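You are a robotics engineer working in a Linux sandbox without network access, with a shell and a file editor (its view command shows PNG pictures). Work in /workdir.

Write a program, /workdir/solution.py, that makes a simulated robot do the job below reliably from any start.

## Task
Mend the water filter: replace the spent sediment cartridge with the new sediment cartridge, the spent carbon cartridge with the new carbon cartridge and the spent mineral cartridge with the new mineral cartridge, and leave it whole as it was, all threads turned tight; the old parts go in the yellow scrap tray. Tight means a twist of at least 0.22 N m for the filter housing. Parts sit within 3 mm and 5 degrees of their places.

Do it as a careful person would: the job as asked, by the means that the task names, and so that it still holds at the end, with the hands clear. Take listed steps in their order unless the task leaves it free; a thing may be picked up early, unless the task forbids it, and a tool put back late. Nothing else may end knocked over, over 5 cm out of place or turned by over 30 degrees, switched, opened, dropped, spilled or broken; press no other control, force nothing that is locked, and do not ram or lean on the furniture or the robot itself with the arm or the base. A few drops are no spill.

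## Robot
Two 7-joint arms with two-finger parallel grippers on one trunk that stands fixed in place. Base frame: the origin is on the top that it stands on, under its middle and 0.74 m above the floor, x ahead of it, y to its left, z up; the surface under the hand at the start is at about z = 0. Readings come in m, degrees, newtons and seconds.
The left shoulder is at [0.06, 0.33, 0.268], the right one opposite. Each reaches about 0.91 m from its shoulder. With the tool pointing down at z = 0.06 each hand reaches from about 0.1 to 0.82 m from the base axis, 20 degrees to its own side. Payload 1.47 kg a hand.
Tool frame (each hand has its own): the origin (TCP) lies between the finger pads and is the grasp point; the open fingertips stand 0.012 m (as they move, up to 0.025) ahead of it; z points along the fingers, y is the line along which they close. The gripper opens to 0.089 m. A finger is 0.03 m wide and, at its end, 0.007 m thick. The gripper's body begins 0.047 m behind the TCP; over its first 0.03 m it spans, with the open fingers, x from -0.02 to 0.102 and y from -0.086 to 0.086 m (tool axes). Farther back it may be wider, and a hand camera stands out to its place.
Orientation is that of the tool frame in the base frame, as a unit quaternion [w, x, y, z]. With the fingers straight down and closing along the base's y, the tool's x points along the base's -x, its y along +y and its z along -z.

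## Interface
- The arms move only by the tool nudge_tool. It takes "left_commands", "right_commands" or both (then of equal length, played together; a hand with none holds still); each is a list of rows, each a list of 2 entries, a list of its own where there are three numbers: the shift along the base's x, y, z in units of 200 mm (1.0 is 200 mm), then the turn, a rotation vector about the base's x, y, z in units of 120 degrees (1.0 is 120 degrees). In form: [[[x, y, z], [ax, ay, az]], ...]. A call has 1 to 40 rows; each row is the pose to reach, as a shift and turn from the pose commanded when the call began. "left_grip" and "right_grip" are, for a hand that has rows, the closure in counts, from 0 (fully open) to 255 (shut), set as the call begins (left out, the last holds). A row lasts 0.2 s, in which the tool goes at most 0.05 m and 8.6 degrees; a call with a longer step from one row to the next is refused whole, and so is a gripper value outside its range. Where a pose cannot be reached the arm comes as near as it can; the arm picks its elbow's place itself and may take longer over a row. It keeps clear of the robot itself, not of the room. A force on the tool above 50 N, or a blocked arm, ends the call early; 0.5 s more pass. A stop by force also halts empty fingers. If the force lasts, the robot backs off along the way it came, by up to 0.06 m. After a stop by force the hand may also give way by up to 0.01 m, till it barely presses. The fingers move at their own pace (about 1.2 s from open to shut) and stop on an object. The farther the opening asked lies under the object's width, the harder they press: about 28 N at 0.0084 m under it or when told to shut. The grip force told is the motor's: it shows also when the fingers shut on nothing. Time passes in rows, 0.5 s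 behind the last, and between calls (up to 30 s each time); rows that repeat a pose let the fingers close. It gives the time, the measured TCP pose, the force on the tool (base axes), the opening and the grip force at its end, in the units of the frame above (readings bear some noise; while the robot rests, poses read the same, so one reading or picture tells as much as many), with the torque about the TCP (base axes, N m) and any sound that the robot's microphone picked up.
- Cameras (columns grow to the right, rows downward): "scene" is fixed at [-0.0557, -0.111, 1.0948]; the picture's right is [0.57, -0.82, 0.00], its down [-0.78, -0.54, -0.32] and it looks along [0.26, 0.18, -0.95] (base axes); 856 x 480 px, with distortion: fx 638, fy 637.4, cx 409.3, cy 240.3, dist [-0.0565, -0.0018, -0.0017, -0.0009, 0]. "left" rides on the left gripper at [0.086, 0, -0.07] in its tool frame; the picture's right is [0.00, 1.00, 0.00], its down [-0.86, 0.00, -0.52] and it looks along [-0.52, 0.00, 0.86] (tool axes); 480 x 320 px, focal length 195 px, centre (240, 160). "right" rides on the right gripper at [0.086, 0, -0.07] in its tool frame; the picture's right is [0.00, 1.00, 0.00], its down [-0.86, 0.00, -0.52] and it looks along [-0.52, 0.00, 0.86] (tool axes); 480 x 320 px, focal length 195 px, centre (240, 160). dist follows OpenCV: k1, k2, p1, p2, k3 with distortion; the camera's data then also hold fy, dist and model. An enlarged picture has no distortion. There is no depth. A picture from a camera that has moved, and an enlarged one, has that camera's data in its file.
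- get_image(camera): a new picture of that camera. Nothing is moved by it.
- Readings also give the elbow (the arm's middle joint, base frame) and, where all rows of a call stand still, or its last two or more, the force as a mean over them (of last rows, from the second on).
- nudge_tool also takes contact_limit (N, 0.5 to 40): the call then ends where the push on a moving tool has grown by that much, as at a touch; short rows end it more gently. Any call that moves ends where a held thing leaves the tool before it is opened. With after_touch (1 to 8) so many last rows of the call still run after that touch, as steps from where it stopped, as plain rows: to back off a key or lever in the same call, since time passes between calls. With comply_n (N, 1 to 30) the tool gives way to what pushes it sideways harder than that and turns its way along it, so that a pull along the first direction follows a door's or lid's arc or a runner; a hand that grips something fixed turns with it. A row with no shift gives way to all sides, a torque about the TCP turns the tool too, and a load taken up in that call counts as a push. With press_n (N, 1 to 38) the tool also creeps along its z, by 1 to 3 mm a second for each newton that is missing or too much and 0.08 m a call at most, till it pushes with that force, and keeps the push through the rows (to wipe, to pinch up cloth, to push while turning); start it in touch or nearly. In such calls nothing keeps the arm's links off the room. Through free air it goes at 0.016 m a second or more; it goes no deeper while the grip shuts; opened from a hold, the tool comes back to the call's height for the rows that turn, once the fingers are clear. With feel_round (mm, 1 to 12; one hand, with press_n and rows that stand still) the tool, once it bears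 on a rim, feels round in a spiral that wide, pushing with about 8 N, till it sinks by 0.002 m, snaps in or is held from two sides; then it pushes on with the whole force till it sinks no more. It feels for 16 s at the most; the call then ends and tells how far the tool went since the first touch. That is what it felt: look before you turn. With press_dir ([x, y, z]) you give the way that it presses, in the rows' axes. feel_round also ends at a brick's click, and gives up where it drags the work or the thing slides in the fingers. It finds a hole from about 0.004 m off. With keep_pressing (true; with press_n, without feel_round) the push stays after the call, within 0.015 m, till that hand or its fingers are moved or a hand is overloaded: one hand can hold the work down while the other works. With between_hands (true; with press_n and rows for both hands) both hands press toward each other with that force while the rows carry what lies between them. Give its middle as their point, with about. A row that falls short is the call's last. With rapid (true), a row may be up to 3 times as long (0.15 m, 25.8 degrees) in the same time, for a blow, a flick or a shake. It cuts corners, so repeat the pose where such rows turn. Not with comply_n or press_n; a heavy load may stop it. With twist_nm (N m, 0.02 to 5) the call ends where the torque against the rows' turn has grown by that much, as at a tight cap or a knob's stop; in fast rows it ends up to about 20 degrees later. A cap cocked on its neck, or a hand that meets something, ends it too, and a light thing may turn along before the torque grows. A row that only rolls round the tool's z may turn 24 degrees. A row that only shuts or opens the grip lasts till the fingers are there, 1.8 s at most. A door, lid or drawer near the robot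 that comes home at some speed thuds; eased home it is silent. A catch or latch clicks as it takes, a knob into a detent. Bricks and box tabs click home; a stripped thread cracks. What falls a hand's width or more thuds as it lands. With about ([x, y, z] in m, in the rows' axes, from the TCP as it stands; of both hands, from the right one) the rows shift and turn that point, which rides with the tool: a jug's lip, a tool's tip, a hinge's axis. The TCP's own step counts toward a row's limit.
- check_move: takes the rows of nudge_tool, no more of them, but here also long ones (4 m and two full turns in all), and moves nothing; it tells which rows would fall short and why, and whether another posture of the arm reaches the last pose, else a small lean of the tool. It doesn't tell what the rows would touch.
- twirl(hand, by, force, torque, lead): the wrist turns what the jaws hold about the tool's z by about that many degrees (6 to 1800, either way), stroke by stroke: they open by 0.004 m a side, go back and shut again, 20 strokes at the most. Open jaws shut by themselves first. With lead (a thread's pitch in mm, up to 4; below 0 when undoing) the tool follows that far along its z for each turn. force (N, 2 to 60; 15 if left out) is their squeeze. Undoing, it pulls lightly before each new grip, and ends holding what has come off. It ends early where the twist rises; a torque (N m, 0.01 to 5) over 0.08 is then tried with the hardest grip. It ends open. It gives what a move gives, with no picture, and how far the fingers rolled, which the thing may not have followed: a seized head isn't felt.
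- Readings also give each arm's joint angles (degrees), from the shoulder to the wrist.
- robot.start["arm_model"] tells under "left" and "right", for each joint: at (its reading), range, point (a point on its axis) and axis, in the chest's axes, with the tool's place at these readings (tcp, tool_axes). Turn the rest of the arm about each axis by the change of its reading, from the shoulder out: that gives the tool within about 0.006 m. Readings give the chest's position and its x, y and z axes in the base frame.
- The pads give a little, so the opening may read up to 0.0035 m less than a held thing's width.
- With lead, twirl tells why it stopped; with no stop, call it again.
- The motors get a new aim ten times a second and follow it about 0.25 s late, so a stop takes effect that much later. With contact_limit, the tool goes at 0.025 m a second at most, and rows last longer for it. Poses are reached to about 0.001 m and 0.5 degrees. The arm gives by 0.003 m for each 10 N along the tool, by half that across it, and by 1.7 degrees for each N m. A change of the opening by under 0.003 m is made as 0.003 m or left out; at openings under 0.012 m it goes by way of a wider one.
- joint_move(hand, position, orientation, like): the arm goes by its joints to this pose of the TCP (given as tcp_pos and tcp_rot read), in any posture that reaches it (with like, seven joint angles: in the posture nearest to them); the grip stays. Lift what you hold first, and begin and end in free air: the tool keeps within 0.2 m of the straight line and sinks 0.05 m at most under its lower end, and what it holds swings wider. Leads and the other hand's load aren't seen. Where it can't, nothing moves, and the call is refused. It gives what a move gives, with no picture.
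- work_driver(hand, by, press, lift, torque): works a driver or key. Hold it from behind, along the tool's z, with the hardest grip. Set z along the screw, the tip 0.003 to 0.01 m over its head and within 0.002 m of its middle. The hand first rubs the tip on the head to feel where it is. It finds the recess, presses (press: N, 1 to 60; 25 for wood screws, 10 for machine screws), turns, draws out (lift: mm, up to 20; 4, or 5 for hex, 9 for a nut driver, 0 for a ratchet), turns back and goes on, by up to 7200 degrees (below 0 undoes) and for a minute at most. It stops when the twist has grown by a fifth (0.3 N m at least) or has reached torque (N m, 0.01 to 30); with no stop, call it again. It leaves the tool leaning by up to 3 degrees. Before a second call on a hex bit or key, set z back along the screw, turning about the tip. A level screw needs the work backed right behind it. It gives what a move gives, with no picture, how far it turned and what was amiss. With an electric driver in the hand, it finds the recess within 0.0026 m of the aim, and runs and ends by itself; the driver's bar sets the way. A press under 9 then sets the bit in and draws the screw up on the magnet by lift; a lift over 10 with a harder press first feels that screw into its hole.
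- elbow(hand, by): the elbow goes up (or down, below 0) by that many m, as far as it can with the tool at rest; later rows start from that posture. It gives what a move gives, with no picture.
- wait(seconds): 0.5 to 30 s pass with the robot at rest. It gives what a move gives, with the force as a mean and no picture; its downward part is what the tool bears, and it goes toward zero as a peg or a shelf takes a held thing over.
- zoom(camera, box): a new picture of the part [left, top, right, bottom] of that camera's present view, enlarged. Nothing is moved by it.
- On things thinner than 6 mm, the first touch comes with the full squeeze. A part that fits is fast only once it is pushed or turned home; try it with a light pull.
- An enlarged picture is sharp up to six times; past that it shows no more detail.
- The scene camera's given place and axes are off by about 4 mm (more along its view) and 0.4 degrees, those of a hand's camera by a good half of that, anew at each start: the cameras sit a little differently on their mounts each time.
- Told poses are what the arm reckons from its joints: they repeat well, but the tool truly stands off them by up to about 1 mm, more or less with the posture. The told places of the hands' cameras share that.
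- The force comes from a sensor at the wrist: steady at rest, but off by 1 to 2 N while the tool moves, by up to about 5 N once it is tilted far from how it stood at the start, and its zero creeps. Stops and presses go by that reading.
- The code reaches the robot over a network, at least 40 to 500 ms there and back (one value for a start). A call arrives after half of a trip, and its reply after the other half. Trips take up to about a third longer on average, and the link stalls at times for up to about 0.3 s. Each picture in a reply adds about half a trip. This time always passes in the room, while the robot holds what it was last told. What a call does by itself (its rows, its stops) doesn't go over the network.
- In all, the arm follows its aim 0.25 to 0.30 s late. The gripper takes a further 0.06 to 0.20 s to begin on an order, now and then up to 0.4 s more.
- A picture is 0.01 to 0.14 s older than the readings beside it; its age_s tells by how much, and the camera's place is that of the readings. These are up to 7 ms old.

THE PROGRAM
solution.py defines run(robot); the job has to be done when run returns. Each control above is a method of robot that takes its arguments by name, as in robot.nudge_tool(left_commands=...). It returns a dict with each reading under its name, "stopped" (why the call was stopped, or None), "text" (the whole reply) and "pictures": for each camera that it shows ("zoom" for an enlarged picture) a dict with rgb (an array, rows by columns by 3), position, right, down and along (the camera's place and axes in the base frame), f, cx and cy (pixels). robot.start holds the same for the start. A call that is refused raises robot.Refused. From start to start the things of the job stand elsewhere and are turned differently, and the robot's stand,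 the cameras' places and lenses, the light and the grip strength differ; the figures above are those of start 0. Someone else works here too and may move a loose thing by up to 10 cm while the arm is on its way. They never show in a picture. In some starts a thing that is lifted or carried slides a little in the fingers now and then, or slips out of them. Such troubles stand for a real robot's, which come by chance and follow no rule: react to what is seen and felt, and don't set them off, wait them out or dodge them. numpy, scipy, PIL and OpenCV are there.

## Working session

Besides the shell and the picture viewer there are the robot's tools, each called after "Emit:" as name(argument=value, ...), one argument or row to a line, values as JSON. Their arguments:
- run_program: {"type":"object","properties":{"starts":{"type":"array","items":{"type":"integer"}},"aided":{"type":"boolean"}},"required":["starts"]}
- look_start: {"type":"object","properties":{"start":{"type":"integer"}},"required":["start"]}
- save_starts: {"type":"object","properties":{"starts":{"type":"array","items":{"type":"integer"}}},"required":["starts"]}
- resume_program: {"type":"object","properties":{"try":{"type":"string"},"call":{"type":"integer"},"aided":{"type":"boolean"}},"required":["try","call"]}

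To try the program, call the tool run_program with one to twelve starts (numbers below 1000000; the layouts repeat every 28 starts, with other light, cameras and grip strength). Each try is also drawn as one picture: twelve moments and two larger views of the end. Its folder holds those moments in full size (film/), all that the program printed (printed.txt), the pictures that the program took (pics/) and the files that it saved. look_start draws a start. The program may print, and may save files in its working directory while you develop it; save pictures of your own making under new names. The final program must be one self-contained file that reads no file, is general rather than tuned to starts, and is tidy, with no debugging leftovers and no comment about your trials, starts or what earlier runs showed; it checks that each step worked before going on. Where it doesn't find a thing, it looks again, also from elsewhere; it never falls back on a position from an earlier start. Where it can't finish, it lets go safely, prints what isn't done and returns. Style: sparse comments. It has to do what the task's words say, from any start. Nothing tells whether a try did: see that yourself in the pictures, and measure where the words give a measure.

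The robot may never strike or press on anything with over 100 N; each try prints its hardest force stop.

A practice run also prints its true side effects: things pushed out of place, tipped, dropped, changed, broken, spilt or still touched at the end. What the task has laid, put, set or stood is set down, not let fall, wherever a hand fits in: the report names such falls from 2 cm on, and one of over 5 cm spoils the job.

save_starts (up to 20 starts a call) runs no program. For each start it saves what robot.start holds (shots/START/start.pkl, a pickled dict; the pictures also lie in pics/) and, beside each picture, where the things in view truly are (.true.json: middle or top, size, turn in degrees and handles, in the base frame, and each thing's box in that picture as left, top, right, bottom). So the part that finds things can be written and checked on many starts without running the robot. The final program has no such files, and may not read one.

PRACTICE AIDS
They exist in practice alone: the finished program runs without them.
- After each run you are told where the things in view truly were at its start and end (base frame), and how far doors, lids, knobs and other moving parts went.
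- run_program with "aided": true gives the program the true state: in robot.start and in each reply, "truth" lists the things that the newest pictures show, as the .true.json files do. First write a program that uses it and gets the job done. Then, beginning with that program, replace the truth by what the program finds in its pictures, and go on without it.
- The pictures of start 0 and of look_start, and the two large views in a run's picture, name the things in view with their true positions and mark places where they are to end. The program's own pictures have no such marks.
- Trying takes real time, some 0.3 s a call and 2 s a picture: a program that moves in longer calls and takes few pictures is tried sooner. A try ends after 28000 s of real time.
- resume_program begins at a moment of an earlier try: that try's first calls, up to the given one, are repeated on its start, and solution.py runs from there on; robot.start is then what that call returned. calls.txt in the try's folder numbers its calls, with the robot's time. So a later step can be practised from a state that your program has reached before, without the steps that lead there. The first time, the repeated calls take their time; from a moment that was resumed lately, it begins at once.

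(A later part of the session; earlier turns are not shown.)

Emit:
run_program(
  starts=[1,3,8,9,10,11,12,13,14,15,17,18],
  aided=true,
)

```text
start 1: the program ran to its end; ended at 494 s after 302 calls; force stops 0; side effects: none; picture: runs/016_start1/film.png
truly, at the start (base frame, m): new sediment cartridge middle [0.246, 0.369, 0.05], turned -92.0 degrees; new carbon cartridge middle [0.318, 0.338, 0.05], turned -86.0 degrees; new mineral cartridge middle [0.076, 0.128, 0.05], turned 125.0 degrees; filter housing middle [0.22, 0.23, 0.091], turned -90.0 degrees; filter housing middle [0.22, 0.13, 0.091], turned -90.0 degrees; filter housing middle [0.22, 0.03, 0.091], turned -90.0 degrees; spent sediment cartridge middle [0.22, 0.23, 0.08], turned -90.0 degrees; spent carbon cartridge middle [0.22, 0.13, 0.08], turned -90.0 degrees; spent mineral cartridge middle [0.22, 0.03, 0.08], turned -90.0 degrees; yellow scrap tray top [0.303, -0.212, 0.004], turned -82.0 degrees; water filter leaflet middle [0.517, 0.22, 0.133], turned -81.0 degrees; water filter base middle [0.22, 0.11, 0.088], turned -90.0 degrees; yellow scrap tray middle [0.303, -0.212, 0.018], turned -82.0 degrees; spindle bridge middle [0.325, 0.57, 0.01], turned -90.0 degrees; mill top board middle [0.21, 0.54, 0.017], turned -90.0 degrees
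truly, at the end (base frame, m): new sediment cartridge middle [0.221, 0.23, 0.08], turned -136.0 degrees; new carbon cartridge middle [0.221, 0.13, 0.08], turned -139.0 degrees; new mineral cartridge middle [0.22, 0.031, 0.08], turned -90.0 degrees; filter housing middle [0.22, 0.23, 0.091], turned -177.0 degrees; filter housing middle [0.22, 0.13, 0.091], turned 180.0 degrees; filter housing middle [0.22, 0.03, 0.091], turned -179.0 degrees; spent sediment cartridge middle [0.368, -0.202, 0.054], turned -119.0 degrees; spent carbon cartridge middle [0.303, -0.213, 0.054], turned -59.0 degrees; spent mineral cartridge middle [0.239, -0.222, 0.054], turned -125.0 degrees
tight 0 left 0.36 717 0.091; tight 1 left 0.38 717 0.091; tight 2 left 0.38 715 0.091; right elbow min y -0.335

start 3: the program ran to its end; ended at 479 s after 244 calls; force stops 0; side effects: none; picture: runs/016_start3/film.png
truly, at the start (base frame, m): new sediment cartridge middle [0.12, 0.028, 0.05], turned 39.0 degrees; new carbon cartridge middle [0.389, 0.081, 0.05], turned 89.0 degrees; new mineral cartridge middle [0.394, -0.013, 0.05], turned -168.0 degrees; filter housing middle [0.32, -0.12, 0.091], turned -90.0 degrees; filter housing middle [0.32, -0.22, 0.091], turned -90.0 degrees; filter housing middle [0.32, -0.32, 0.091], turned -90.0 degrees; spent sediment cartridge middle [0.32, -0.12, 0.08], turned -90.0 degrees; spent carbon cartridge middle [0.32, -0.22, 0.08], turned -90.0 degrees; spent mineral cartridge middle [0.32, -0.32, 0.08], turned -90.0 degrees; water filter leaflet middle [0.58, -0.167, 0.133], turned -91.0 degrees; yellow scrap tray middle [0.209, -0.525, 0.018], turned -82.0 degrees; water filter base middle [0.32, -0.24, 0.088], turned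 -90.0 degrees; mill top board middle [0.31, 0.19, 0.017], turned -90.0 degrees; spindle bridge middle [0.425, 0.22, 0.01], turned -90.0 degrees
truly, at the end (base frame, m): new sediment cartridge middle [0.32, -0.12, 0.08], turned 103.0 degrees; new carbon cartridge middle [0.32, -0.221, 0.08], turned 75.0 degrees; new mineral cartridge middle [0.394, -0.013, 0.05], turned -168.0 degrees; filter housing middle [0.32, -0.12, 0.091], turned -175.0 degrees; filter housing middle [0.32, -0.22, 0.091], turned -163.0 degrees; filter housing middle [0.464, -0.434, 0.029], turned 169.0 degrees; spent sediment cartridge middle [0.145, -0.534, 0.054], turned 160.0 degrees; spent carbon cartridge middle [0.273, -0.515, 0.054], turned -169.0 degrees; spent mineral cartridge middle [0.32, -0.32, 0.08], turned -90.0 degrees; yellow scrap tray top [0.209, -0.526, 0.004], turned -82.0 degrees; yellow scrap tray middle [0.209, -0.526, 0.018], turned -82.0 degrees; water filter base middle [0.32, -0.24, 0.088], turned -90.0 degrees; water filter leaflet middle [0.58, -0.167, 0.133], turned -91.0 degrees
tight 0 right 0.39 716 0.091; tight 1 right 0.39 715 0.091; LOST lower filter housing right 455.9 stopped in row 4 (right hand): the held thing left the tool; the commanded pose is now the measured one [ 0.45 -0.5   0.22] 0.007
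   now ([0.453, -0.47, 0.061], 0, 145.0)
LOST lift filter housing right 477.4 stopped in row 10 (right hand): the held thing left the tool; the commanded pose is now the measured one [ 0.453 -0.47   0.307] 0.0413
LOST still held None stopped in row 10 (right hand): the held thing left the tool; the commanded pose is now the measured one
{'name': 'filter housing', 'centre': [0.464, -0.434, 0.029], 'size': [0.058, 0.058, 0.122], 'yaw': 169.0, 'tilt': 90, 'foot_top_z': [-0.012, 0.069]}
right elbow min y -0.5221

start 8: the program ran to its end; ended at 490 s after 304 calls; force stops 0; side effects: none; picture: runs/016_start8/film.png
truly, at the start (base frame, m): new sediment cartridge middle [0.2, 0.032, 0.05], turned -115.0 degrees; new carbon cartridge middle [0.272, 0.341, 0.05], turned -84.0 degrees; new mineral cartridge middle [0.428, 0.278, 0.05], turned -103.0 degrees; filter housing middle [0.32, 0.18, 0.091], turned -90.0 degrees; filter housing middle [0.32, 0.08, 0.091], turned -90.0 degrees; filter housing middle [0.32, -0.02, 0.091], turned -90.0 degrees; spent sediment cartridge middle [0.32, 0.18, 0.08], turned -90.0 degrees; spent carbon cartridge middle [0.32, 0.08, 0.08], turned -90.0 degrees; spent mineral cartridge middle [0.32, -0.02, 0.08], turned -90.0 degrees; yellow scrap tray top [0.321, -0.248, 0.004], turned -68.0 degrees; water filter base middle [0.32, 0.06, 0.088], turned -90.0 degrees; yellow scrap tray middle [0.321, -0.248, 0.018], turned -68.0 degrees; water filter leaflet middle [0.602, 0.067, 0.133], turned -96.0 degrees; mill top board middle [0.31, 0.49, 0.017], turned -90.0 degrees; spindle bridge middle [0.425, 0.52, 0.01], turned -90.0 degrees
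truly, at the end (base frame, m): new sediment cartridge middle [0.32, 0.179, 0.08], turned -80.0 degrees; new carbon cartridge middle [0.32, 0.081, 0.08], turned -131.0 degrees; new mineral cartridge middle [0.32, -0.02, 0.08], turned -44.0 degrees; filter housing middle [0.32, 0.18, 0.091], turned 166.0 degrees; filter housing middle [0.32, 0.08, 0.091], turned -178.0 degrees; filter housing middle [0.32, -0.02, 0.091], turned 179.0 degrees; spent sediment cartridge middle [0.382, -0.223, 0.054], turned -105.0 degrees; spent carbon cartridge middle [0.261, -0.272, 0.054], turned -131.0 degrees; spent mineral cartridge middle [0.321, -0.248, 0.054], turned -123.0 degrees; yellow scrap tray top [0.321, -0.248, 0.004], turned -68.0 degrees
tight 0 left 0.39 716 0.091; tight 1 left 0.37 714 0.091; tight 2 left 0.37 717 0.091; right elbow min y -0.363

start 9: the program ran to its end; ended at 578 s after 302 calls; force stops 0; side effects: none; picture: runs/016_start9/film.png
truly, at the start (base frame, m): new sediment cartridge middle [0.195, 0.051, 0.05], turned -117.0 degrees; new carbon cartridge middle [0.138, -0.115, 0.05], turned 139.0 degrees; new mineral cartridge middle [0.272, 0.006, 0.05], turned 118.0 degrees; filter housing middle [0.32, -0.12, 0.091], turned -90.0 degrees; filter housing middle [0.32, -0.22, 0.091], turned -90.0 degrees; filter housing middle [0.32, -0.32, 0.091], turned -90.0 degrees; spent sediment cartridge middle [0.32, -0.12, 0.08], turned -90.0 degrees; spent carbon cartridge middle [0.32, -0.22, 0.08], turned -90.0 degrees; spent mineral cartridge middle [0.32, -0.32, 0.08], turned -90.0 degrees; water filter leaflet middle [0.568, -0.355, 0.133], turned -93.0 degrees; yellow scrap tray middle [0.233, -0.534, 0.018],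 turned -102.0 degrees; water filter base middle [0.32, -0.24, 0.088], turned -90.0 degrees; mill top board middle [0.31, 0.19, 0.017], turned -90.0 degrees
truly, at the end (base frame, m): new sediment cartridge middle [0.321, -0.121, 0.08], turned -113.0 degrees; new carbon cartridge middle [0.32, -0.219, 0.08], turned 108.0 degrees; new mineral cartridge middle [0.32, -0.32, 0.08], turned 123.0 degrees; filter housing middle [0.32, -0.12, 0.091], turned -176.0 degrees; filter housing middle [0.32, -0.22, 0.091], turned -163.0 degrees; filter housing middle [0.32, -0.32, 0.091], turned -133.0 degrees; spent sediment cartridge middle [0.168, -0.52, 0.054], turned 171.0 degrees; spent carbon cartridge middle [0.297, -0.547, 0.054], turned -170.0 degrees; spent mineral cartridge middle [0.233, -0.534, 0.054], turned 173.0 degrees
tight 0 right 0.38 712 0.091; tight 1 right 0.37 714 0.091; tight 2 right 0.39 715 0.091; right elbow min y -0.521

start 10: the program ran to its end; ended at 522 s after 306 calls; force stops 0; side effects: none; picture: runs/016_start10/film.png
truly, at the start (base frame, m): new sediment cartridge middle [0.38, 0.195, 0.05], turned -42.0 degrees; new carbon cartridge middle [0.15, 0.209, 0.05], turned 64.0 degrees; new mineral cartridge middle [0.159, -0.097, 0.05], turned -97.0 degrees; filter housing middle [0.32, 0.08, 0.091], turned -90.0 degrees; filter housing middle [0.32, -0.02, 0.091], turned -90.0 degrees; filter housing middle [0.32, -0.12, 0.091], turned -90.0 degrees; spent sediment cartridge middle [0.32, 0.08, 0.08], turned -90.0 degrees; spent carbon cartridge middle [0.32, -0.02, 0.08], turned -90.0 degrees; spent mineral cartridge middle [0.32, -0.12, 0.08], turned -90.0 degrees; yellow scrap tray top [0.296,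 -0.346, 0.004], turned -93.0 degrees; water filter base middle [0.32, -0.04, 0.088], turned -90.0 degrees; water filter leaflet middle [0.622, -0.126, 0.133], turned -94.0 degrees; yellow scrap tray middle [0.296, -0.346, 0.018], turned -93.0 degrees; spindle bridge middle [0.425, 0.42, 0.01], turned -90.0 degrees; mill top board middle [0.31, 0.39, 0.017], turned -90.0 degrees
truly, at the end (base frame, m): new sediment cartridge middle [0.32, 0.079, 0.08], turned -63.0 degrees; new carbon cartridge middle [0.32, -0.019, 0.08], turned 64.0 degrees; new mineral cartridge middle [0.321, -0.12, 0.08], turned -110.0 degrees; filter housing middle [0.32, 0.08, 0.091], turned 180.0 degrees; filter housing middle [0.32, -0.02, 0.091], turned -179.0 degrees; filter housing middle [0.32, -0.12, 0.091], turned -128.0 degrees; spent sediment cartridge middle [0.296, -0.346, 0.054], turned -150.0 degrees; spent carbon cartridge middle [0.361, -0.349, 0.054], turned -146.0 degrees; spent mineral cartridge middle [0.232, -0.342, 0.054], turned -148.0 degrees
tight 0 left 0.4 716 0.091; tight 1 left 0.39 716 0.091; tight 2 left 0.37 714 0.091; right elbow min y -0.529

start 11: the program ran to its end; ended at 507 s after 300 calls; force stops 0; side effects: none; picture: runs/016_start11/film.png
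truly, at the start (base frame, m): new sediment cartridge middle [0.143, -0.089, 0.05], turned 10.0 degrees; new carbon cartridge middle [0.211, -0.244, 0.05], turned 169.0 degrees; new mineral cartridge middle [0.331, 0.024, 0.05], turned 171.0 degrees; filter housing middle [0.32, -0.12, 0.091], turned -90.0 degrees; filter housing middle [0.32, -0.22, 0.091], turned -90.0 degrees; filter housing middle [0.32, -0.32, 0.091], turned -90.0 degrees; spent sediment cartridge middle [0.32, -0.12, 0.08], turned -90.0 degrees; spent carbon cartridge middle [0.32, -0.22, 0.08], turned -90.0 degrees; spent mineral cartridge middle [0.32, -0.32, 0.08], turned -90.0 degrees; yellow scrap tray top [0.26, -0.534, 0.004], turned -86.0 degrees; yellow scrap tray middle [0.26, -0.534, 0.018], turned -86.0 degrees; water filter leaflet middle [0.608, -0.264, 0.133], turned -76.0 degrees; water filter base middle [0.32, -0.24, 0.088], turned -90.0 degrees; mill top board middle [0.31, 0.19, 0.017], turned -90.0 degrees
truly, at the end (base frame, m): new sediment cartridge middle [0.32, -0.119, 0.08], turned -22.0 degrees; new carbon cartridge middle [0.32, -0.221, 0.08], turned 177.0 degrees; new mineral cartridge middle [0.32, -0.32, 0.08], turned -179.0 degrees; filter housing middle [0.32, -0.12, 0.091], turned -179.0 degrees; filter housing middle [0.32, -0.22, 0.091], turned -164.0 degrees; filter housing middle [0.32, -0.32, 0.091], turned -135.0 degrees; spent sediment cartridge middle [0.195, -0.539, 0.054], turned 174.0 degrees; spent carbon cartridge middle [0.325, -0.53, 0.054], turned -165.0 degrees; spent mineral cartridge middle [0.261, -0.535, 0.054], turned -168.0 degrees
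tight 0 right 0.38 715 0.091; tight 1 right 0.38 715 0.091; tight 2 right 0.38 716 0.091; right elbow min y -0.5959

start 12: the program ran to its end; ended at 509 s after 307 calls; force stops 0; side effects: none; picture: runs/016_start12/film.png
truly, at the start (base frame, m): new sediment cartridge middle [0.122, 0.135, 0.05], turned 32.0 degrees; new carbon cartridge middle [0.279, 0.268, 0.05], turned -158.0 degrees; new mineral cartridge middle [0.497, 0.202, 0.05], turned 135.0 degrees; filter housing middle [0.32, 0.08, 0.091], turned -90.0 degrees; filter housing middle [0.32, -0.02, 0.091], turned -90.0 degrees; filter housing middle [0.32, -0.12, 0.091], turned -90.0 degrees; spent sediment cartridge middle [0.32, 0.08, 0.08], turned -90.0 degrees; spent carbon cartridge middle [0.32, -0.02, 0.08], turned -90.0 degrees; spent mineral cartridge middle [0.32, -0.12, 0.08], turned -90.0 degrees; yellow scrap tray top [0.259, -0.369, 0.004], turned -91.0 degrees; water filter leaflet middle [0.555, -0.067, 0.133], turned -83.0 degrees; water filter base middle [0.32, -0.04, 0.088], turned -90.0 degrees; yellow scrap tray middle [0.259, -0.369, 0.018], turned -91.0 degrees; mill top board middle [0.31, 0.39, 0.017], turned -90.0 degrees; spindle bridge middle [0.425, 0.42, 0.01], turned -90.0 degrees
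truly, at the end (base frame, m): new sediment cartridge middle [0.32, 0.079, 0.08], turned 60.0 degrees; new carbon cartridge middle [0.32, -0.021, 0.08], turned 163.0 degrees; new mineral cartridge middle [0.321, -0.121, 0.08], turned 106.0 degrees; filter housing middle [0.32, 0.08, 0.091], turned -179.0 degrees; filter housing middle [0.32, -0.02, 0.091], turned 178.0 degrees; filter housing middle [0.32, -0.12, 0.091], turned -164.0 degrees; spent sediment cartridge middle [0.259, -0.369, 0.054], turned -158.0 degrees; spent carbon cartridge middle [0.324, -0.37, 0.054], turned -149.0 degrees; spent mineral cartridge middle [0.195, -0.368, 0.054], turned -160.0 degrees
tight 0 left 0.38 715 0.091; tight 1 left 0.39 718 0.091; tight 2 right 0.38 716 0.091; right elbow min y -0.463

start 13: the program ran to its end; ended at 309 s after 156 calls; force stops 0; side effects: filter carbon old is still touched; picture: runs/016_start13/film.png
truly, at the start (base frame, m): new sediment cartridge middle [0.26, 0.373, 0.05], turned -95.0 degrees; new carbon cartridge middle [0.159, 0.13, 0.05], turned 28.0 degrees; new mineral cartridge middle [0.443, 0.351, 0.05], turned 164.0 degrees; filter housing middle [0.27, 0.23, 0.091], turned -90.0 degrees; filter housing middle [0.27, 0.13, 0.091], turned -90.0 degrees; filter housing middle [0.27, 0.03, 0.091], turned -90.0 degrees; spent sediment cartridge middle [0.27, 0.23, 0.08], turned -90.0 degrees; spent carbon cartridge middle [0.27, 0.13, 0.08], turned -90.0 degrees; spent mineral cartridge middle [0.27, 0.03, 0.08], turned -90.0 degrees; yellow scrap tray top [0.255, -0.174, 0.004], turned -100.0 degrees; water filter leaflet middle [0.548, 0.038, 0.133], turned -86.0 degrees; water filter base middle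 [0.27, 0.11, 0.088], turned -90.0 degrees; spindle bridge middle [0.375, 0.57, 0.01], turned -90.0 degrees; mill top board middle [0.26, 0.54, 0.017], turned -90.0 degrees; mill back wall middle [0.24, 0.645, 0.031], turned 0.0 degrees; grounds drawer middle [0.383, 0.71, 0.028], turned -90.0 degrees
truly, at the end (base frame, m): new sediment cartridge middle [0.27, 0.23, 0.08], turned -148.0 degrees; new carbon cartridge middle [0.159, 0.13, 0.05], turned 28.0 degrees; new mineral cartridge middle [0.443, 0.351, 0.05], turned 164.0 degrees; filter housing middle [0.27, 0.23, 0.091], turned 167.0 degrees; filter housing middle [0.129, 0.031, 0.061], turned 143.0 degrees; filter housing middle [0.27, 0.03, 0.091], turned -90.0 degrees; spent sediment cartridge middle [0.318, -0.186, 0.054], turned -112.0 degrees; spent carbon cartridge middle [0.216, -0.098, 0.289], turned -107.0 degrees; spent mineral cartridge middle [0.27, 0.03, 0.08], turned -90.0 degrees; yellow scrap tray top [0.255, -0.174, 0.004], turned -100.0 degrees; yellow scrap tray middle [0.255, -0.174, 0.018], turned -100.0 degrees; water filter base middle [0.27, 0.11, 0.088], turned -90.0 degrees; water filter leaflet middle [0.548, 0.038, 0.133], turned -86.0 degrees
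tight 0 left 0.39 715 0.091; LOST carry spent carbon cartridge right 306.4 stopped (right hand): the arm was blocked (forearm on something outside); the commanded pose is now the measured one [ 0.216 -0.098  0.323] 0.0429
LOST still held None stopped (right hand): the arm was blocked (forearm on something outside); the commanded pose is now the measured one
right elbow min y -0.382

start 14: the program ran to its end; ended at 313 s after 159 calls; force stops 0; side effects: filter carbon old is still touched; picture: runs/016_start14/film.png
truly, at the start (base frame, m): new sediment cartridge middle [0.446, 0.224, 0.05], turned 33.0 degrees; new carbon cartridge middle [0.202, 0.162, 0.05], turned 62.0 degrees; new mineral cartridge middle [0.401, 0.358, 0.05], turned 91.0 degrees; filter housing middle [0.32, 0.23, 0.091], turned -90.0 degrees; filter housing middle [0.32, 0.13, 0.091], turned -90.0 degrees; filter housing middle [0.32, 0.03, 0.091], turned -90.0 degrees; spent sediment cartridge middle [0.32, 0.23, 0.08], turned -90.0 degrees; spent carbon cartridge middle [0.32, 0.13, 0.08], turned -90.0 degrees; spent mineral cartridge middle [0.32, 0.03, 0.08], turned -90.0 degrees; yellow scrap tray top [0.272, -0.196, 0.004], turned -79.0 degrees; water filter leaflet middle [0.635, 0.079, 0.133], turned -84.0 degrees; water filter base middle [0.32, 0.11, 0.088], turned -90.0 degrees; mill top board middle [0.31, 0.54, 0.017], turned -90.0 degrees; yellow scrap tray middle [0.272, -0.196, 0.018], turned -79.0 degrees; spindle bridge middle [0.425, 0.57, 0.01], turned -90.0 degrees; mill back wall middle [0.29, 0.645, 0.031], turned 0.0 degrees
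truly, at the end (base frame, m): new sediment cartridge middle [0.321, 0.23, 0.08], turned 12.0 degrees; new carbon cartridge middle [0.202, 0.162, 0.05], turned 62.0 degrees; new mineral cartridge middle [0.401, 0.358, 0.05], turned 91.0 degrees; filter housing middle [0.32, 0.23, 0.091], turned 165.0 degrees; filter housing middle [0.15, 0.051, 0.061], turned 141.0 degrees; filter housing middle [0.32, 0.03, 0.091], turned -90.0 degrees; spent sediment cartridge middle [0.336, -0.185, 0.054], turned -116.0 degrees; spent carbon cartridge middle [0.208, -0.209, 0.088], turned -111.0 degrees; spent mineral cartridge middle [0.32, 0.03, 0.08], turned -90.0 degrees; yellow scrap tray top [0.272, -0.196, 0.004], turned -79.0 degrees; yellow scrap tray middle [0.272, -0.196, 0.018], turned -79.0 degrees; water filter base middle [0.32, 0.11, 0.088], turned -90.0 degrees
tight 0 left 0.4 716 0.091; LOST high spent carbon cartridge right 310.8 stopped in row 2 (right hand): the arm was blocked (forearm on something outside); the commanded pose is now the measured one [ 0.209 -0.21   0.123] 0.042
LOST still held None stopped in row 2 (right hand): the arm was blocked (forearm on something outside); the commanded pose is now the measured one
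right elbow min y -0.385

start 15: the program ran to its end; ended at 535 s after 305 calls; force stops 0; side effects: none; picture: runs/016_start15/film.png
truly, at the start (base frame, m): new sediment cartridge middle [0.414, 0.092, 0.05], turned -165.0 degrees; new carbon cartridge middle [0.203, 0.3, 0.05], turned -86.0 degrees; new mineral cartridge middle [0.201, 0.138, 0.05], turned -150.0 degrees; filter housing middle [0.32, 0.18, 0.091], turned -90.0 degrees; filter housing middle [0.32, 0.08, 0.091], turned -90.0 degrees; filter housing middle [0.32, -0.02, 0.091], turned -90.0 degrees; spent sediment cartridge middle [0.32, 0.18, 0.08], turned -90.0 degrees; spent carbon cartridge middle [0.32, 0.08, 0.08], turned -90.0 degrees; spent mineral cartridge middle [0.32, -0.02, 0.08], turned -90.0 degrees; yellow scrap tray top [0.299, -0.241, 0.004], turned -106.0 degrees; water filter base middle [0.32, 0.06, 0.088], turned -90.0 degrees; water filter leaflet middle [0.591, 0.113, 0.133], turned -80.0 degrees; yellow scrap tray middle [0.299, -0.241, 0.018], turned -106.0 degrees
truly, at the end (base frame, m): new sediment cartridge middle [0.321, 0.179, 0.08], turned -175.0 degrees; new carbon cartridge middle [0.32, 0.08, 0.08], turned -115.0 degrees; new mineral cartridge middle [0.32, -0.02, 0.08], turned 0.0 degrees; filter housing middle [0.32, 0.18, 0.091], turned 167.0 degrees; filter housing middle [0.32, 0.08, 0.091], turned -179.0 degrees; filter housing middle [0.32, -0.02, 0.091], turned -176.0 degrees; spent sediment cartridge middle [0.362, -0.259, 0.054], turned -108.0 degrees; spent carbon cartridge middle [0.238, -0.223, 0.054], turned -113.0 degrees; spent mineral cartridge middle [0.3, -0.241, 0.054], turned -136.0 degrees
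tight 0 left 0.38 714 0.091; tight 1 left 0.38 716 0.091; tight 2 left 0.38 714 0.091; right elbow min y -0.373

start 17: the program ran to its end; ended at 483 s after 306 calls; force stops 0; side effects: none; picture: runs/016_start17/film.png
truly, at the start (base frame, m): new sediment cartridge middle [0.429, 0.021, 0.05], turned -91.0 degrees; new carbon cartridge middle [0.248, 0.184, 0.05], turned -10.0 degrees; new mineral cartridge middle [0.171, -0.04, 0.05], turned -134.0 degrees; filter housing middle [0.32, 0.08, 0.091], turned -90.0 degrees; filter housing middle [0.32, -0.02, 0.091], turned -90.0 degrees; filter housing middle [0.32, -0.12, 0.091], turned -90.0 degrees; spent sediment cartridge middle [0.32, 0.08, 0.08], turned -90.0 degrees; spent carbon cartridge middle [0.32, -0.02, 0.08], turned -90.0 degrees; spent mineral cartridge middle [0.32, -0.12, 0.08], turned -90.0 degrees; yellow scrap tray top [0.405, -0.336, 0.004], turned -97.0 degrees; water filter leaflet middle [0.587, 0.058, 0.133], turned -90.0 degrees; water filter base middle [0.32, -0.04, 0.088], turned -90.0 degrees; yellow scrap tray middle [0.405, -0.336, 0.018], turned -97.0 degrees; mill top board middle [0.31, 0.39, 0.017], turned -90.0 degrees; spindle bridge middle [0.425, 0.42, 0.01], turned -90.0 degrees
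truly, at the end (base frame, m): new sediment cartridge middle [0.321, 0.08, 0.08], turned -95.0 degrees; new carbon cartridge middle [0.32, -0.021, 0.08], turned -54.0 degrees; new mineral cartridge middle [0.319, -0.119, 0.08], turned -149.0 degrees; filter housing middle [0.32, 0.08, 0.091], turned -180.0 degrees; filter housing middle [0.32, -0.02, 0.091], turned -176.0 degrees; filter housing middle [0.32, -0.12, 0.091], turned -163.0 degrees; spent sediment cartridge middle [0.339, -0.328, 0.054], turned -147.0 degrees; spent carbon cartridge middle [0.404, -0.336, 0.054], turned -142.0 degrees; spent mineral cartridge middle [0.471, -0.344, 0.054], turned -146.0 degrees
SLID filter housing [-0.001  0.    -0.005] 0
tight 0 left 0.36 714 0.091; SLID filter housing [-0.001 -0.001 -0.013] 1
tight 1 left 0.38 714 0.091; tight 2 right 0.37 715 0.091; right elbow min y -0.4838

start 18: the program ran to its end; ended at 122 s after 69 calls; force stops 0; side effects: filter sediment old is still touched; picture: runs/016_start18/film.png
truly, at the start (base frame, m): new sediment cartridge middle [0.157, -0.062, 0.05], turned -62.0 degrees; new carbon cartridge middle [0.105, 0.166, 0.05], turned 86.0 degrees; new mineral cartridge middle [0.375, 0.253, 0.05], turned -53.0 degrees; filter housing middle [0.32, 0.08, 0.091], turned -90.0 degrees; filter housing middle [0.32, -0.02, 0.091], turned -90.0 degrees; filter housing middle [0.32, -0.12, 0.091], turned -90.0 degrees; spent sediment cartridge middle [0.32, 0.08, 0.08], turned -90.0 degrees; spent carbon cartridge middle [0.32, -0.02, 0.08], turned -90.0 degrees; spent mineral cartridge middle [0.32, -0.12, 0.08], turned -90.0 degrees; yellow scrap tray top [0.305, -0.347, 0.004], turned -112.0 degrees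; water filter leaflet middle [0.568, -0.021, 0.133], turned -86.0 degrees; water filter base middle [0.32, -0.04, 0.088], turned -90.0 degrees; spindle bridge middle [0.425, 0.42, 0.01], turned -90.0 degrees; mill top board middle [0.31, 0.39, 0.017], turned -90.0 degrees; yellow scrap tray middle [0.305, -0.347, 0.018], turned -112.0 degrees; mill back wall middle [0.29, 0.495, 0.031], turned 0.0 degrees
truly, at the end (base frame, m): new sediment cartridge middle [0.157, -0.062, 0.05], turned -62.0 degrees; new carbon cartridge middle [0.105, 0.166, 0.05], turned 86.0 degrees; new mineral cartridge middle [0.375, 0.253, 0.05], turned -53.0 degrees; filter housing middle [0.151, 0.059, 0.061], turned 148.0 degrees; filter housing middle [0.32, -0.02, 0.091], turned -90.0 degrees; filter housing middle [0.32, -0.12, 0.091], turned -90.0 degrees; spent sediment cartridge middle [0.244, -0.319, 0.077], turned -146.0 degrees; spent carbon cartridge middle [0.32, -0.02, 0.08], turned -90.0 degrees; spent mineral cartridge middle [0.32, -0.12, 0.08], turned -90.0 degrees; yellow scrap tray top [0.305, -0.347, 0.004], turned -112.0 degrees; yellow scrap tray middle [0.305, -0.347, 0.018], turned -112.0 degrees; water filter base middle [0.32, -0.04, 0.088], turned -90.0 degrees; water filter leaflet middle [0.568, -0.021, 0.133], turned -86.0 degrees
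LOST high spent sediment cartridge right 121.1 stopped in row 3 (right hand): the arm was blocked (forearm on something outside); the commanded pose is now the measured one [ 0.245 -0.321  0.11 ] 0.0415
LOST still held None stopped in row 3 (right hand): the arm was blocked (forearm on something outside); the commanded pose is now the measured one
{'name': 'spent sediment cartridge', 'centre': [0.244, -0.319, 0.076], 'size': [0.043, 0.041, 0.1], 'yaw': -146.0, 'tilt': 2, 'foot_top_z': [0.026, 0.127]}
right elbow min y -0.5669
```

```bash
cd /workdir; ls; wc -l src/*; cat src/a_head.py src/b_hand.py
```

```text
__pycache__
data
exp_lib.py
layouts.txt
mont.py
pics
runs
shots
solution.py
src
start0
vis_util.py
    8 src/a_head.py
  191 src/b_hand.py
   31 src/c_room.py
   27 src/dev_jm.py
  238 src/dev_job.py
   17 src/dev_profile.py
   23 src/dev_survey.py
  535 total
"""Replace the three cartridges of the water filter and scrap the spent ones."""
from collections import namedtuple

import cv2
import numpy as np
from scipy import ndimage, optimize
from scipy.spatial.transform import Rotation


# ---------------------------------------------------------------- hands

# yaw turns the downward tool about z and is not wrapped; pitch raises the camera's side.
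Pose = namedtuple("Pose", "pos yaw pitch")
FULL_GAP = 0.0889
HOVER = 0.23


class Failed(Exception):
    pass


def pose(x, y, z, yaw, pitch=0.0):
    return Pose(np.array([x, y, z], float), float(yaw), float(pitch))


def at_height(p, z):
    return pose(p.pos[0], p.pos[1], z, p.yaw, p.pitch)


def raised(p, by):
    return at_height(p, p.pos[2] + by)


def turn_of(p):
    return Rotation.from_euler("ZY", [p.yaw, 180.0 + p.pitch], degrees=True)


def wrap(angle):
    return (angle + 180.0) % 360.0 - 180.0


def heading(angle):
    return np.array([np.cos(np.radians(angle)), np.sin(np.radians(angle))])


def angle_of(v):
    return np.degrees(np.arctan2(v[1], v[0]))


def dist(a, b):
    return float(np.linalg.norm(np.subtract(a, b)))


class Hand:
    """One arm. Its twist (yaw less the bearing from its column) stays clear of the wrist's ends."""

    def __init__(self, robot, name):
        self.robot, self.name = robot, name
        self.side = 1.0 if name == "left" else -1.0
        self.model = robot.start["arm_model"][name]
        self.chest = np.array(robot.start["chest position"])
        self.column = np.array(self.model["point"][0][:2])
        self.side_room = 0.005
        self.reply = robot.start
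        self.pose = self.measured()
        self.resting = False

    def read(self, key):
        return np.array(self.reply[f"{self.name}_{key}"], float)

    @property
    def gap(self):
        return float(self.read("finger_gap"))

    def bearing(self, xy):
        return angle_of(np.asarray(xy)[:2] - self.column)

    def radius(self, xy):
        return dist(np.asarray(xy)[:2], self.column)

    def aim(self, xy, z, twist, pitch=0.0):
        return pose(xy[0], xy[1], z, self.bearing(xy) + self.side * twist, pitch)

    def measured(self):
        pos, (w, x, y, z) = self.read("tcp_pos"), self.read("tcp_rot")
        axes = Rotation.from_quat([x, y, z, w]).as_matrix()
        yaw = angle_of(axes[:2, 1]) - 90.0
        near = self.aim(pos, 0.0, 180.0 + self.read("joint angles")[6]).yaw
        pitch = np.degrees(np.arctan2(axes[2, 0], -axes[2, 2]))
        return Pose(pos, near + wrap(yaw - near), pitch)

    def rows(self, poses):
        back = turn_of(self.pose).inv()
        return [[((p.pos - self.pose.pos) / 0.2).tolist(),
                 ((turn_of(p) * back).as_rotvec(degrees=True) / 120.0).tolist()] for p in poses]

    def play(self, poses, gap=None, **options):
        """Sends poses as rows; False if the hand was stopped or fell short."""
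        self.resting = False
        if gap is not None:
            options[f"{self.name}_grip"] = int(round(255 * (1 - min(gap, FULL_GAP) / FULL_GAP)))
        for i in range(0, len(poses), 40):
            part = poses[i:i + 40]
            self.reply = self.robot.nudge_tool(**{f"{self.name}_commands": self.rows(part)}, **options)
            now = self.measured()
            if self.reply["stopped"] or dist(now.pos, part[-1].pos) > 0.006:
                self.pose = now
                return False
            self.pose = part[-1]
        return True

    def move(self, *stops, step=0.035, turn=8.0, **options):
        """Goes through the stops in straight lines, easing in and out."""
        points = np.array([[*p.pos, p.yaw, p.pitch] for p in (self.pose, *stops)])
        legs = np.diff(points, axis=0)
        cost = np.maximum(np.linalg.norm(legs[:, :3], axis=1) / step, np.hypot(legs[:, 3], legs[:, 4]) / turn)
        marks = np.concatenate([[0.0], np.cumsum(cost + 1e-9)])
        count = int(np.ceil(marks[-1])) + 2
        pace = np.minimum(1.0, np.minimum(np.arange(1, count + 1), np.arange(count, 0, -1)) / 2.5)
        pace = pace if pace.sum() >= marks[-1] else np.insert(pace, count // 2, 1.0)
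        times = np.cumsum(pace) / pace.sum() * marks[-1]
        path = np.column_stack([np.interp(times, marks, c) for c in points.T])
        return self.play([pose(*row) for row in path], **options)

    def grip(self, gap):
        self.play([self.pose], gap=gap)
        return self.gap

    def roll(self, yaw, gap, step=22.0, **options):
        """Sets the fingers, then turns about the tool's own axis."""
        count = int(np.ceil(abs(yaw - self.pose.yaw) / step))
        yaws = np.linspace(self.pose.yaw, yaw, count + 1)
        return self.play([Pose(self.pose.pos, y, 0.0) for y in yaws], gap=gap, **options)

    def links(self, angles):
        """Tool position, tool rotation and elbow position at these joint angles."""
        points = np.array([self.model["tcp"], self.model["point"][3]])
        axes = np.array(self.model["tool_axes"]).T
        turns = np.radians(angles - self.model["at"])[:, None] * self.model["axis"]
        for j, turn in reversed(list(enumerate(Rotation.from_rotvec(turns).as_matrix()))):
            moved = slice(0, 2 if j < 3 else 1)
            points[moved] = (points[moved] - self.model["point"][j]) @ turn.T + self.model["point"][j]
            axes = turn @ axes
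        return points[0] + self.chest, axes, points[1] + self.chest

    def postures(self, goal):
        """Joint angles for the pose, those first that keep the elbow off a wall at the side."""
        bearing, axes = self.bearing(goal.pos), turn_of(goal).as_matrix()
        low, high = np.array(self.model["range"]).T

        def miss(angles, swivel):
            pos, now, _ = self.links(angles)
            return np.concatenate([300 * (pos - goal.pos), 40 * (now - axes).ravel(), [angles[2] - swivel]])

        found = []
        for swivel in (0.0, 12.0, 24.0, 40.0):
            guess = [-self.side * bearing - swivel, -30, swivel, 120, 0, 85, self.side * (goal.yaw - bearing) - 180]
            fit = optimize.least_squares(miss, guess, args=(swivel,), method="lm", max_nfev=200)
            if fit.cost < 0.05 and np.all((low < fit.x) & (fit.x < high)):
                found.append((max(0.0, self.side * (self.links(fit.x)[2][1] - self.column[1]) - self.side_room), fit.x))
                if len(found) > 1 and found[-2][0] == 0.0:
                    break
        found.sort(key=lambda f: f[0])
        return [angles for out, angles in found if out < found[0][0] + 0.02]

    def swing(self, goal):
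        self.resting = False
        x, y, z, w = turn_of(goal).as_quat()
        for angles in self.postures(goal):
            try:
                self.reply = self.robot.joint_move(hand=self.name, position=goal.pos.tolist(),
                                                   orientation=[w, x, y, z], like=angles.tolist())
            except self.robot.Refused:
                continue
            if self.reply["stopped"]:
                self.pose = self.measured()
                return False
            self.pose = goal
            return True
        return False

    def travel(self, goal):
        """Rises clear of everything on the table and swings over to the goal."""
        if self.pose.pos[2] < HOVER - 0.005 and not self.move(at_height(self.pose, HOVER)):
            return False
        return self.swing(goal)

    def reaches(self, goal):
        try:
            text = self.robot.check_move(**{f"{self.name}_commands": self.rows([goal])})["text"]
        except self.robot.Refused:
            return False
        if 'short' in text: log('CHECK',text)
        return "short" not in text or "another posture of the arm reaches" in text

    def rest(self):
        if not self.resting:
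            out = np.degrees(np.arcsin(min(self.side_room / 0.27, 0.75)))
            self.resting = self.travel(self.aim(self.column + 0.27 * heading(self.side * out), 0.58, 180.0))
```

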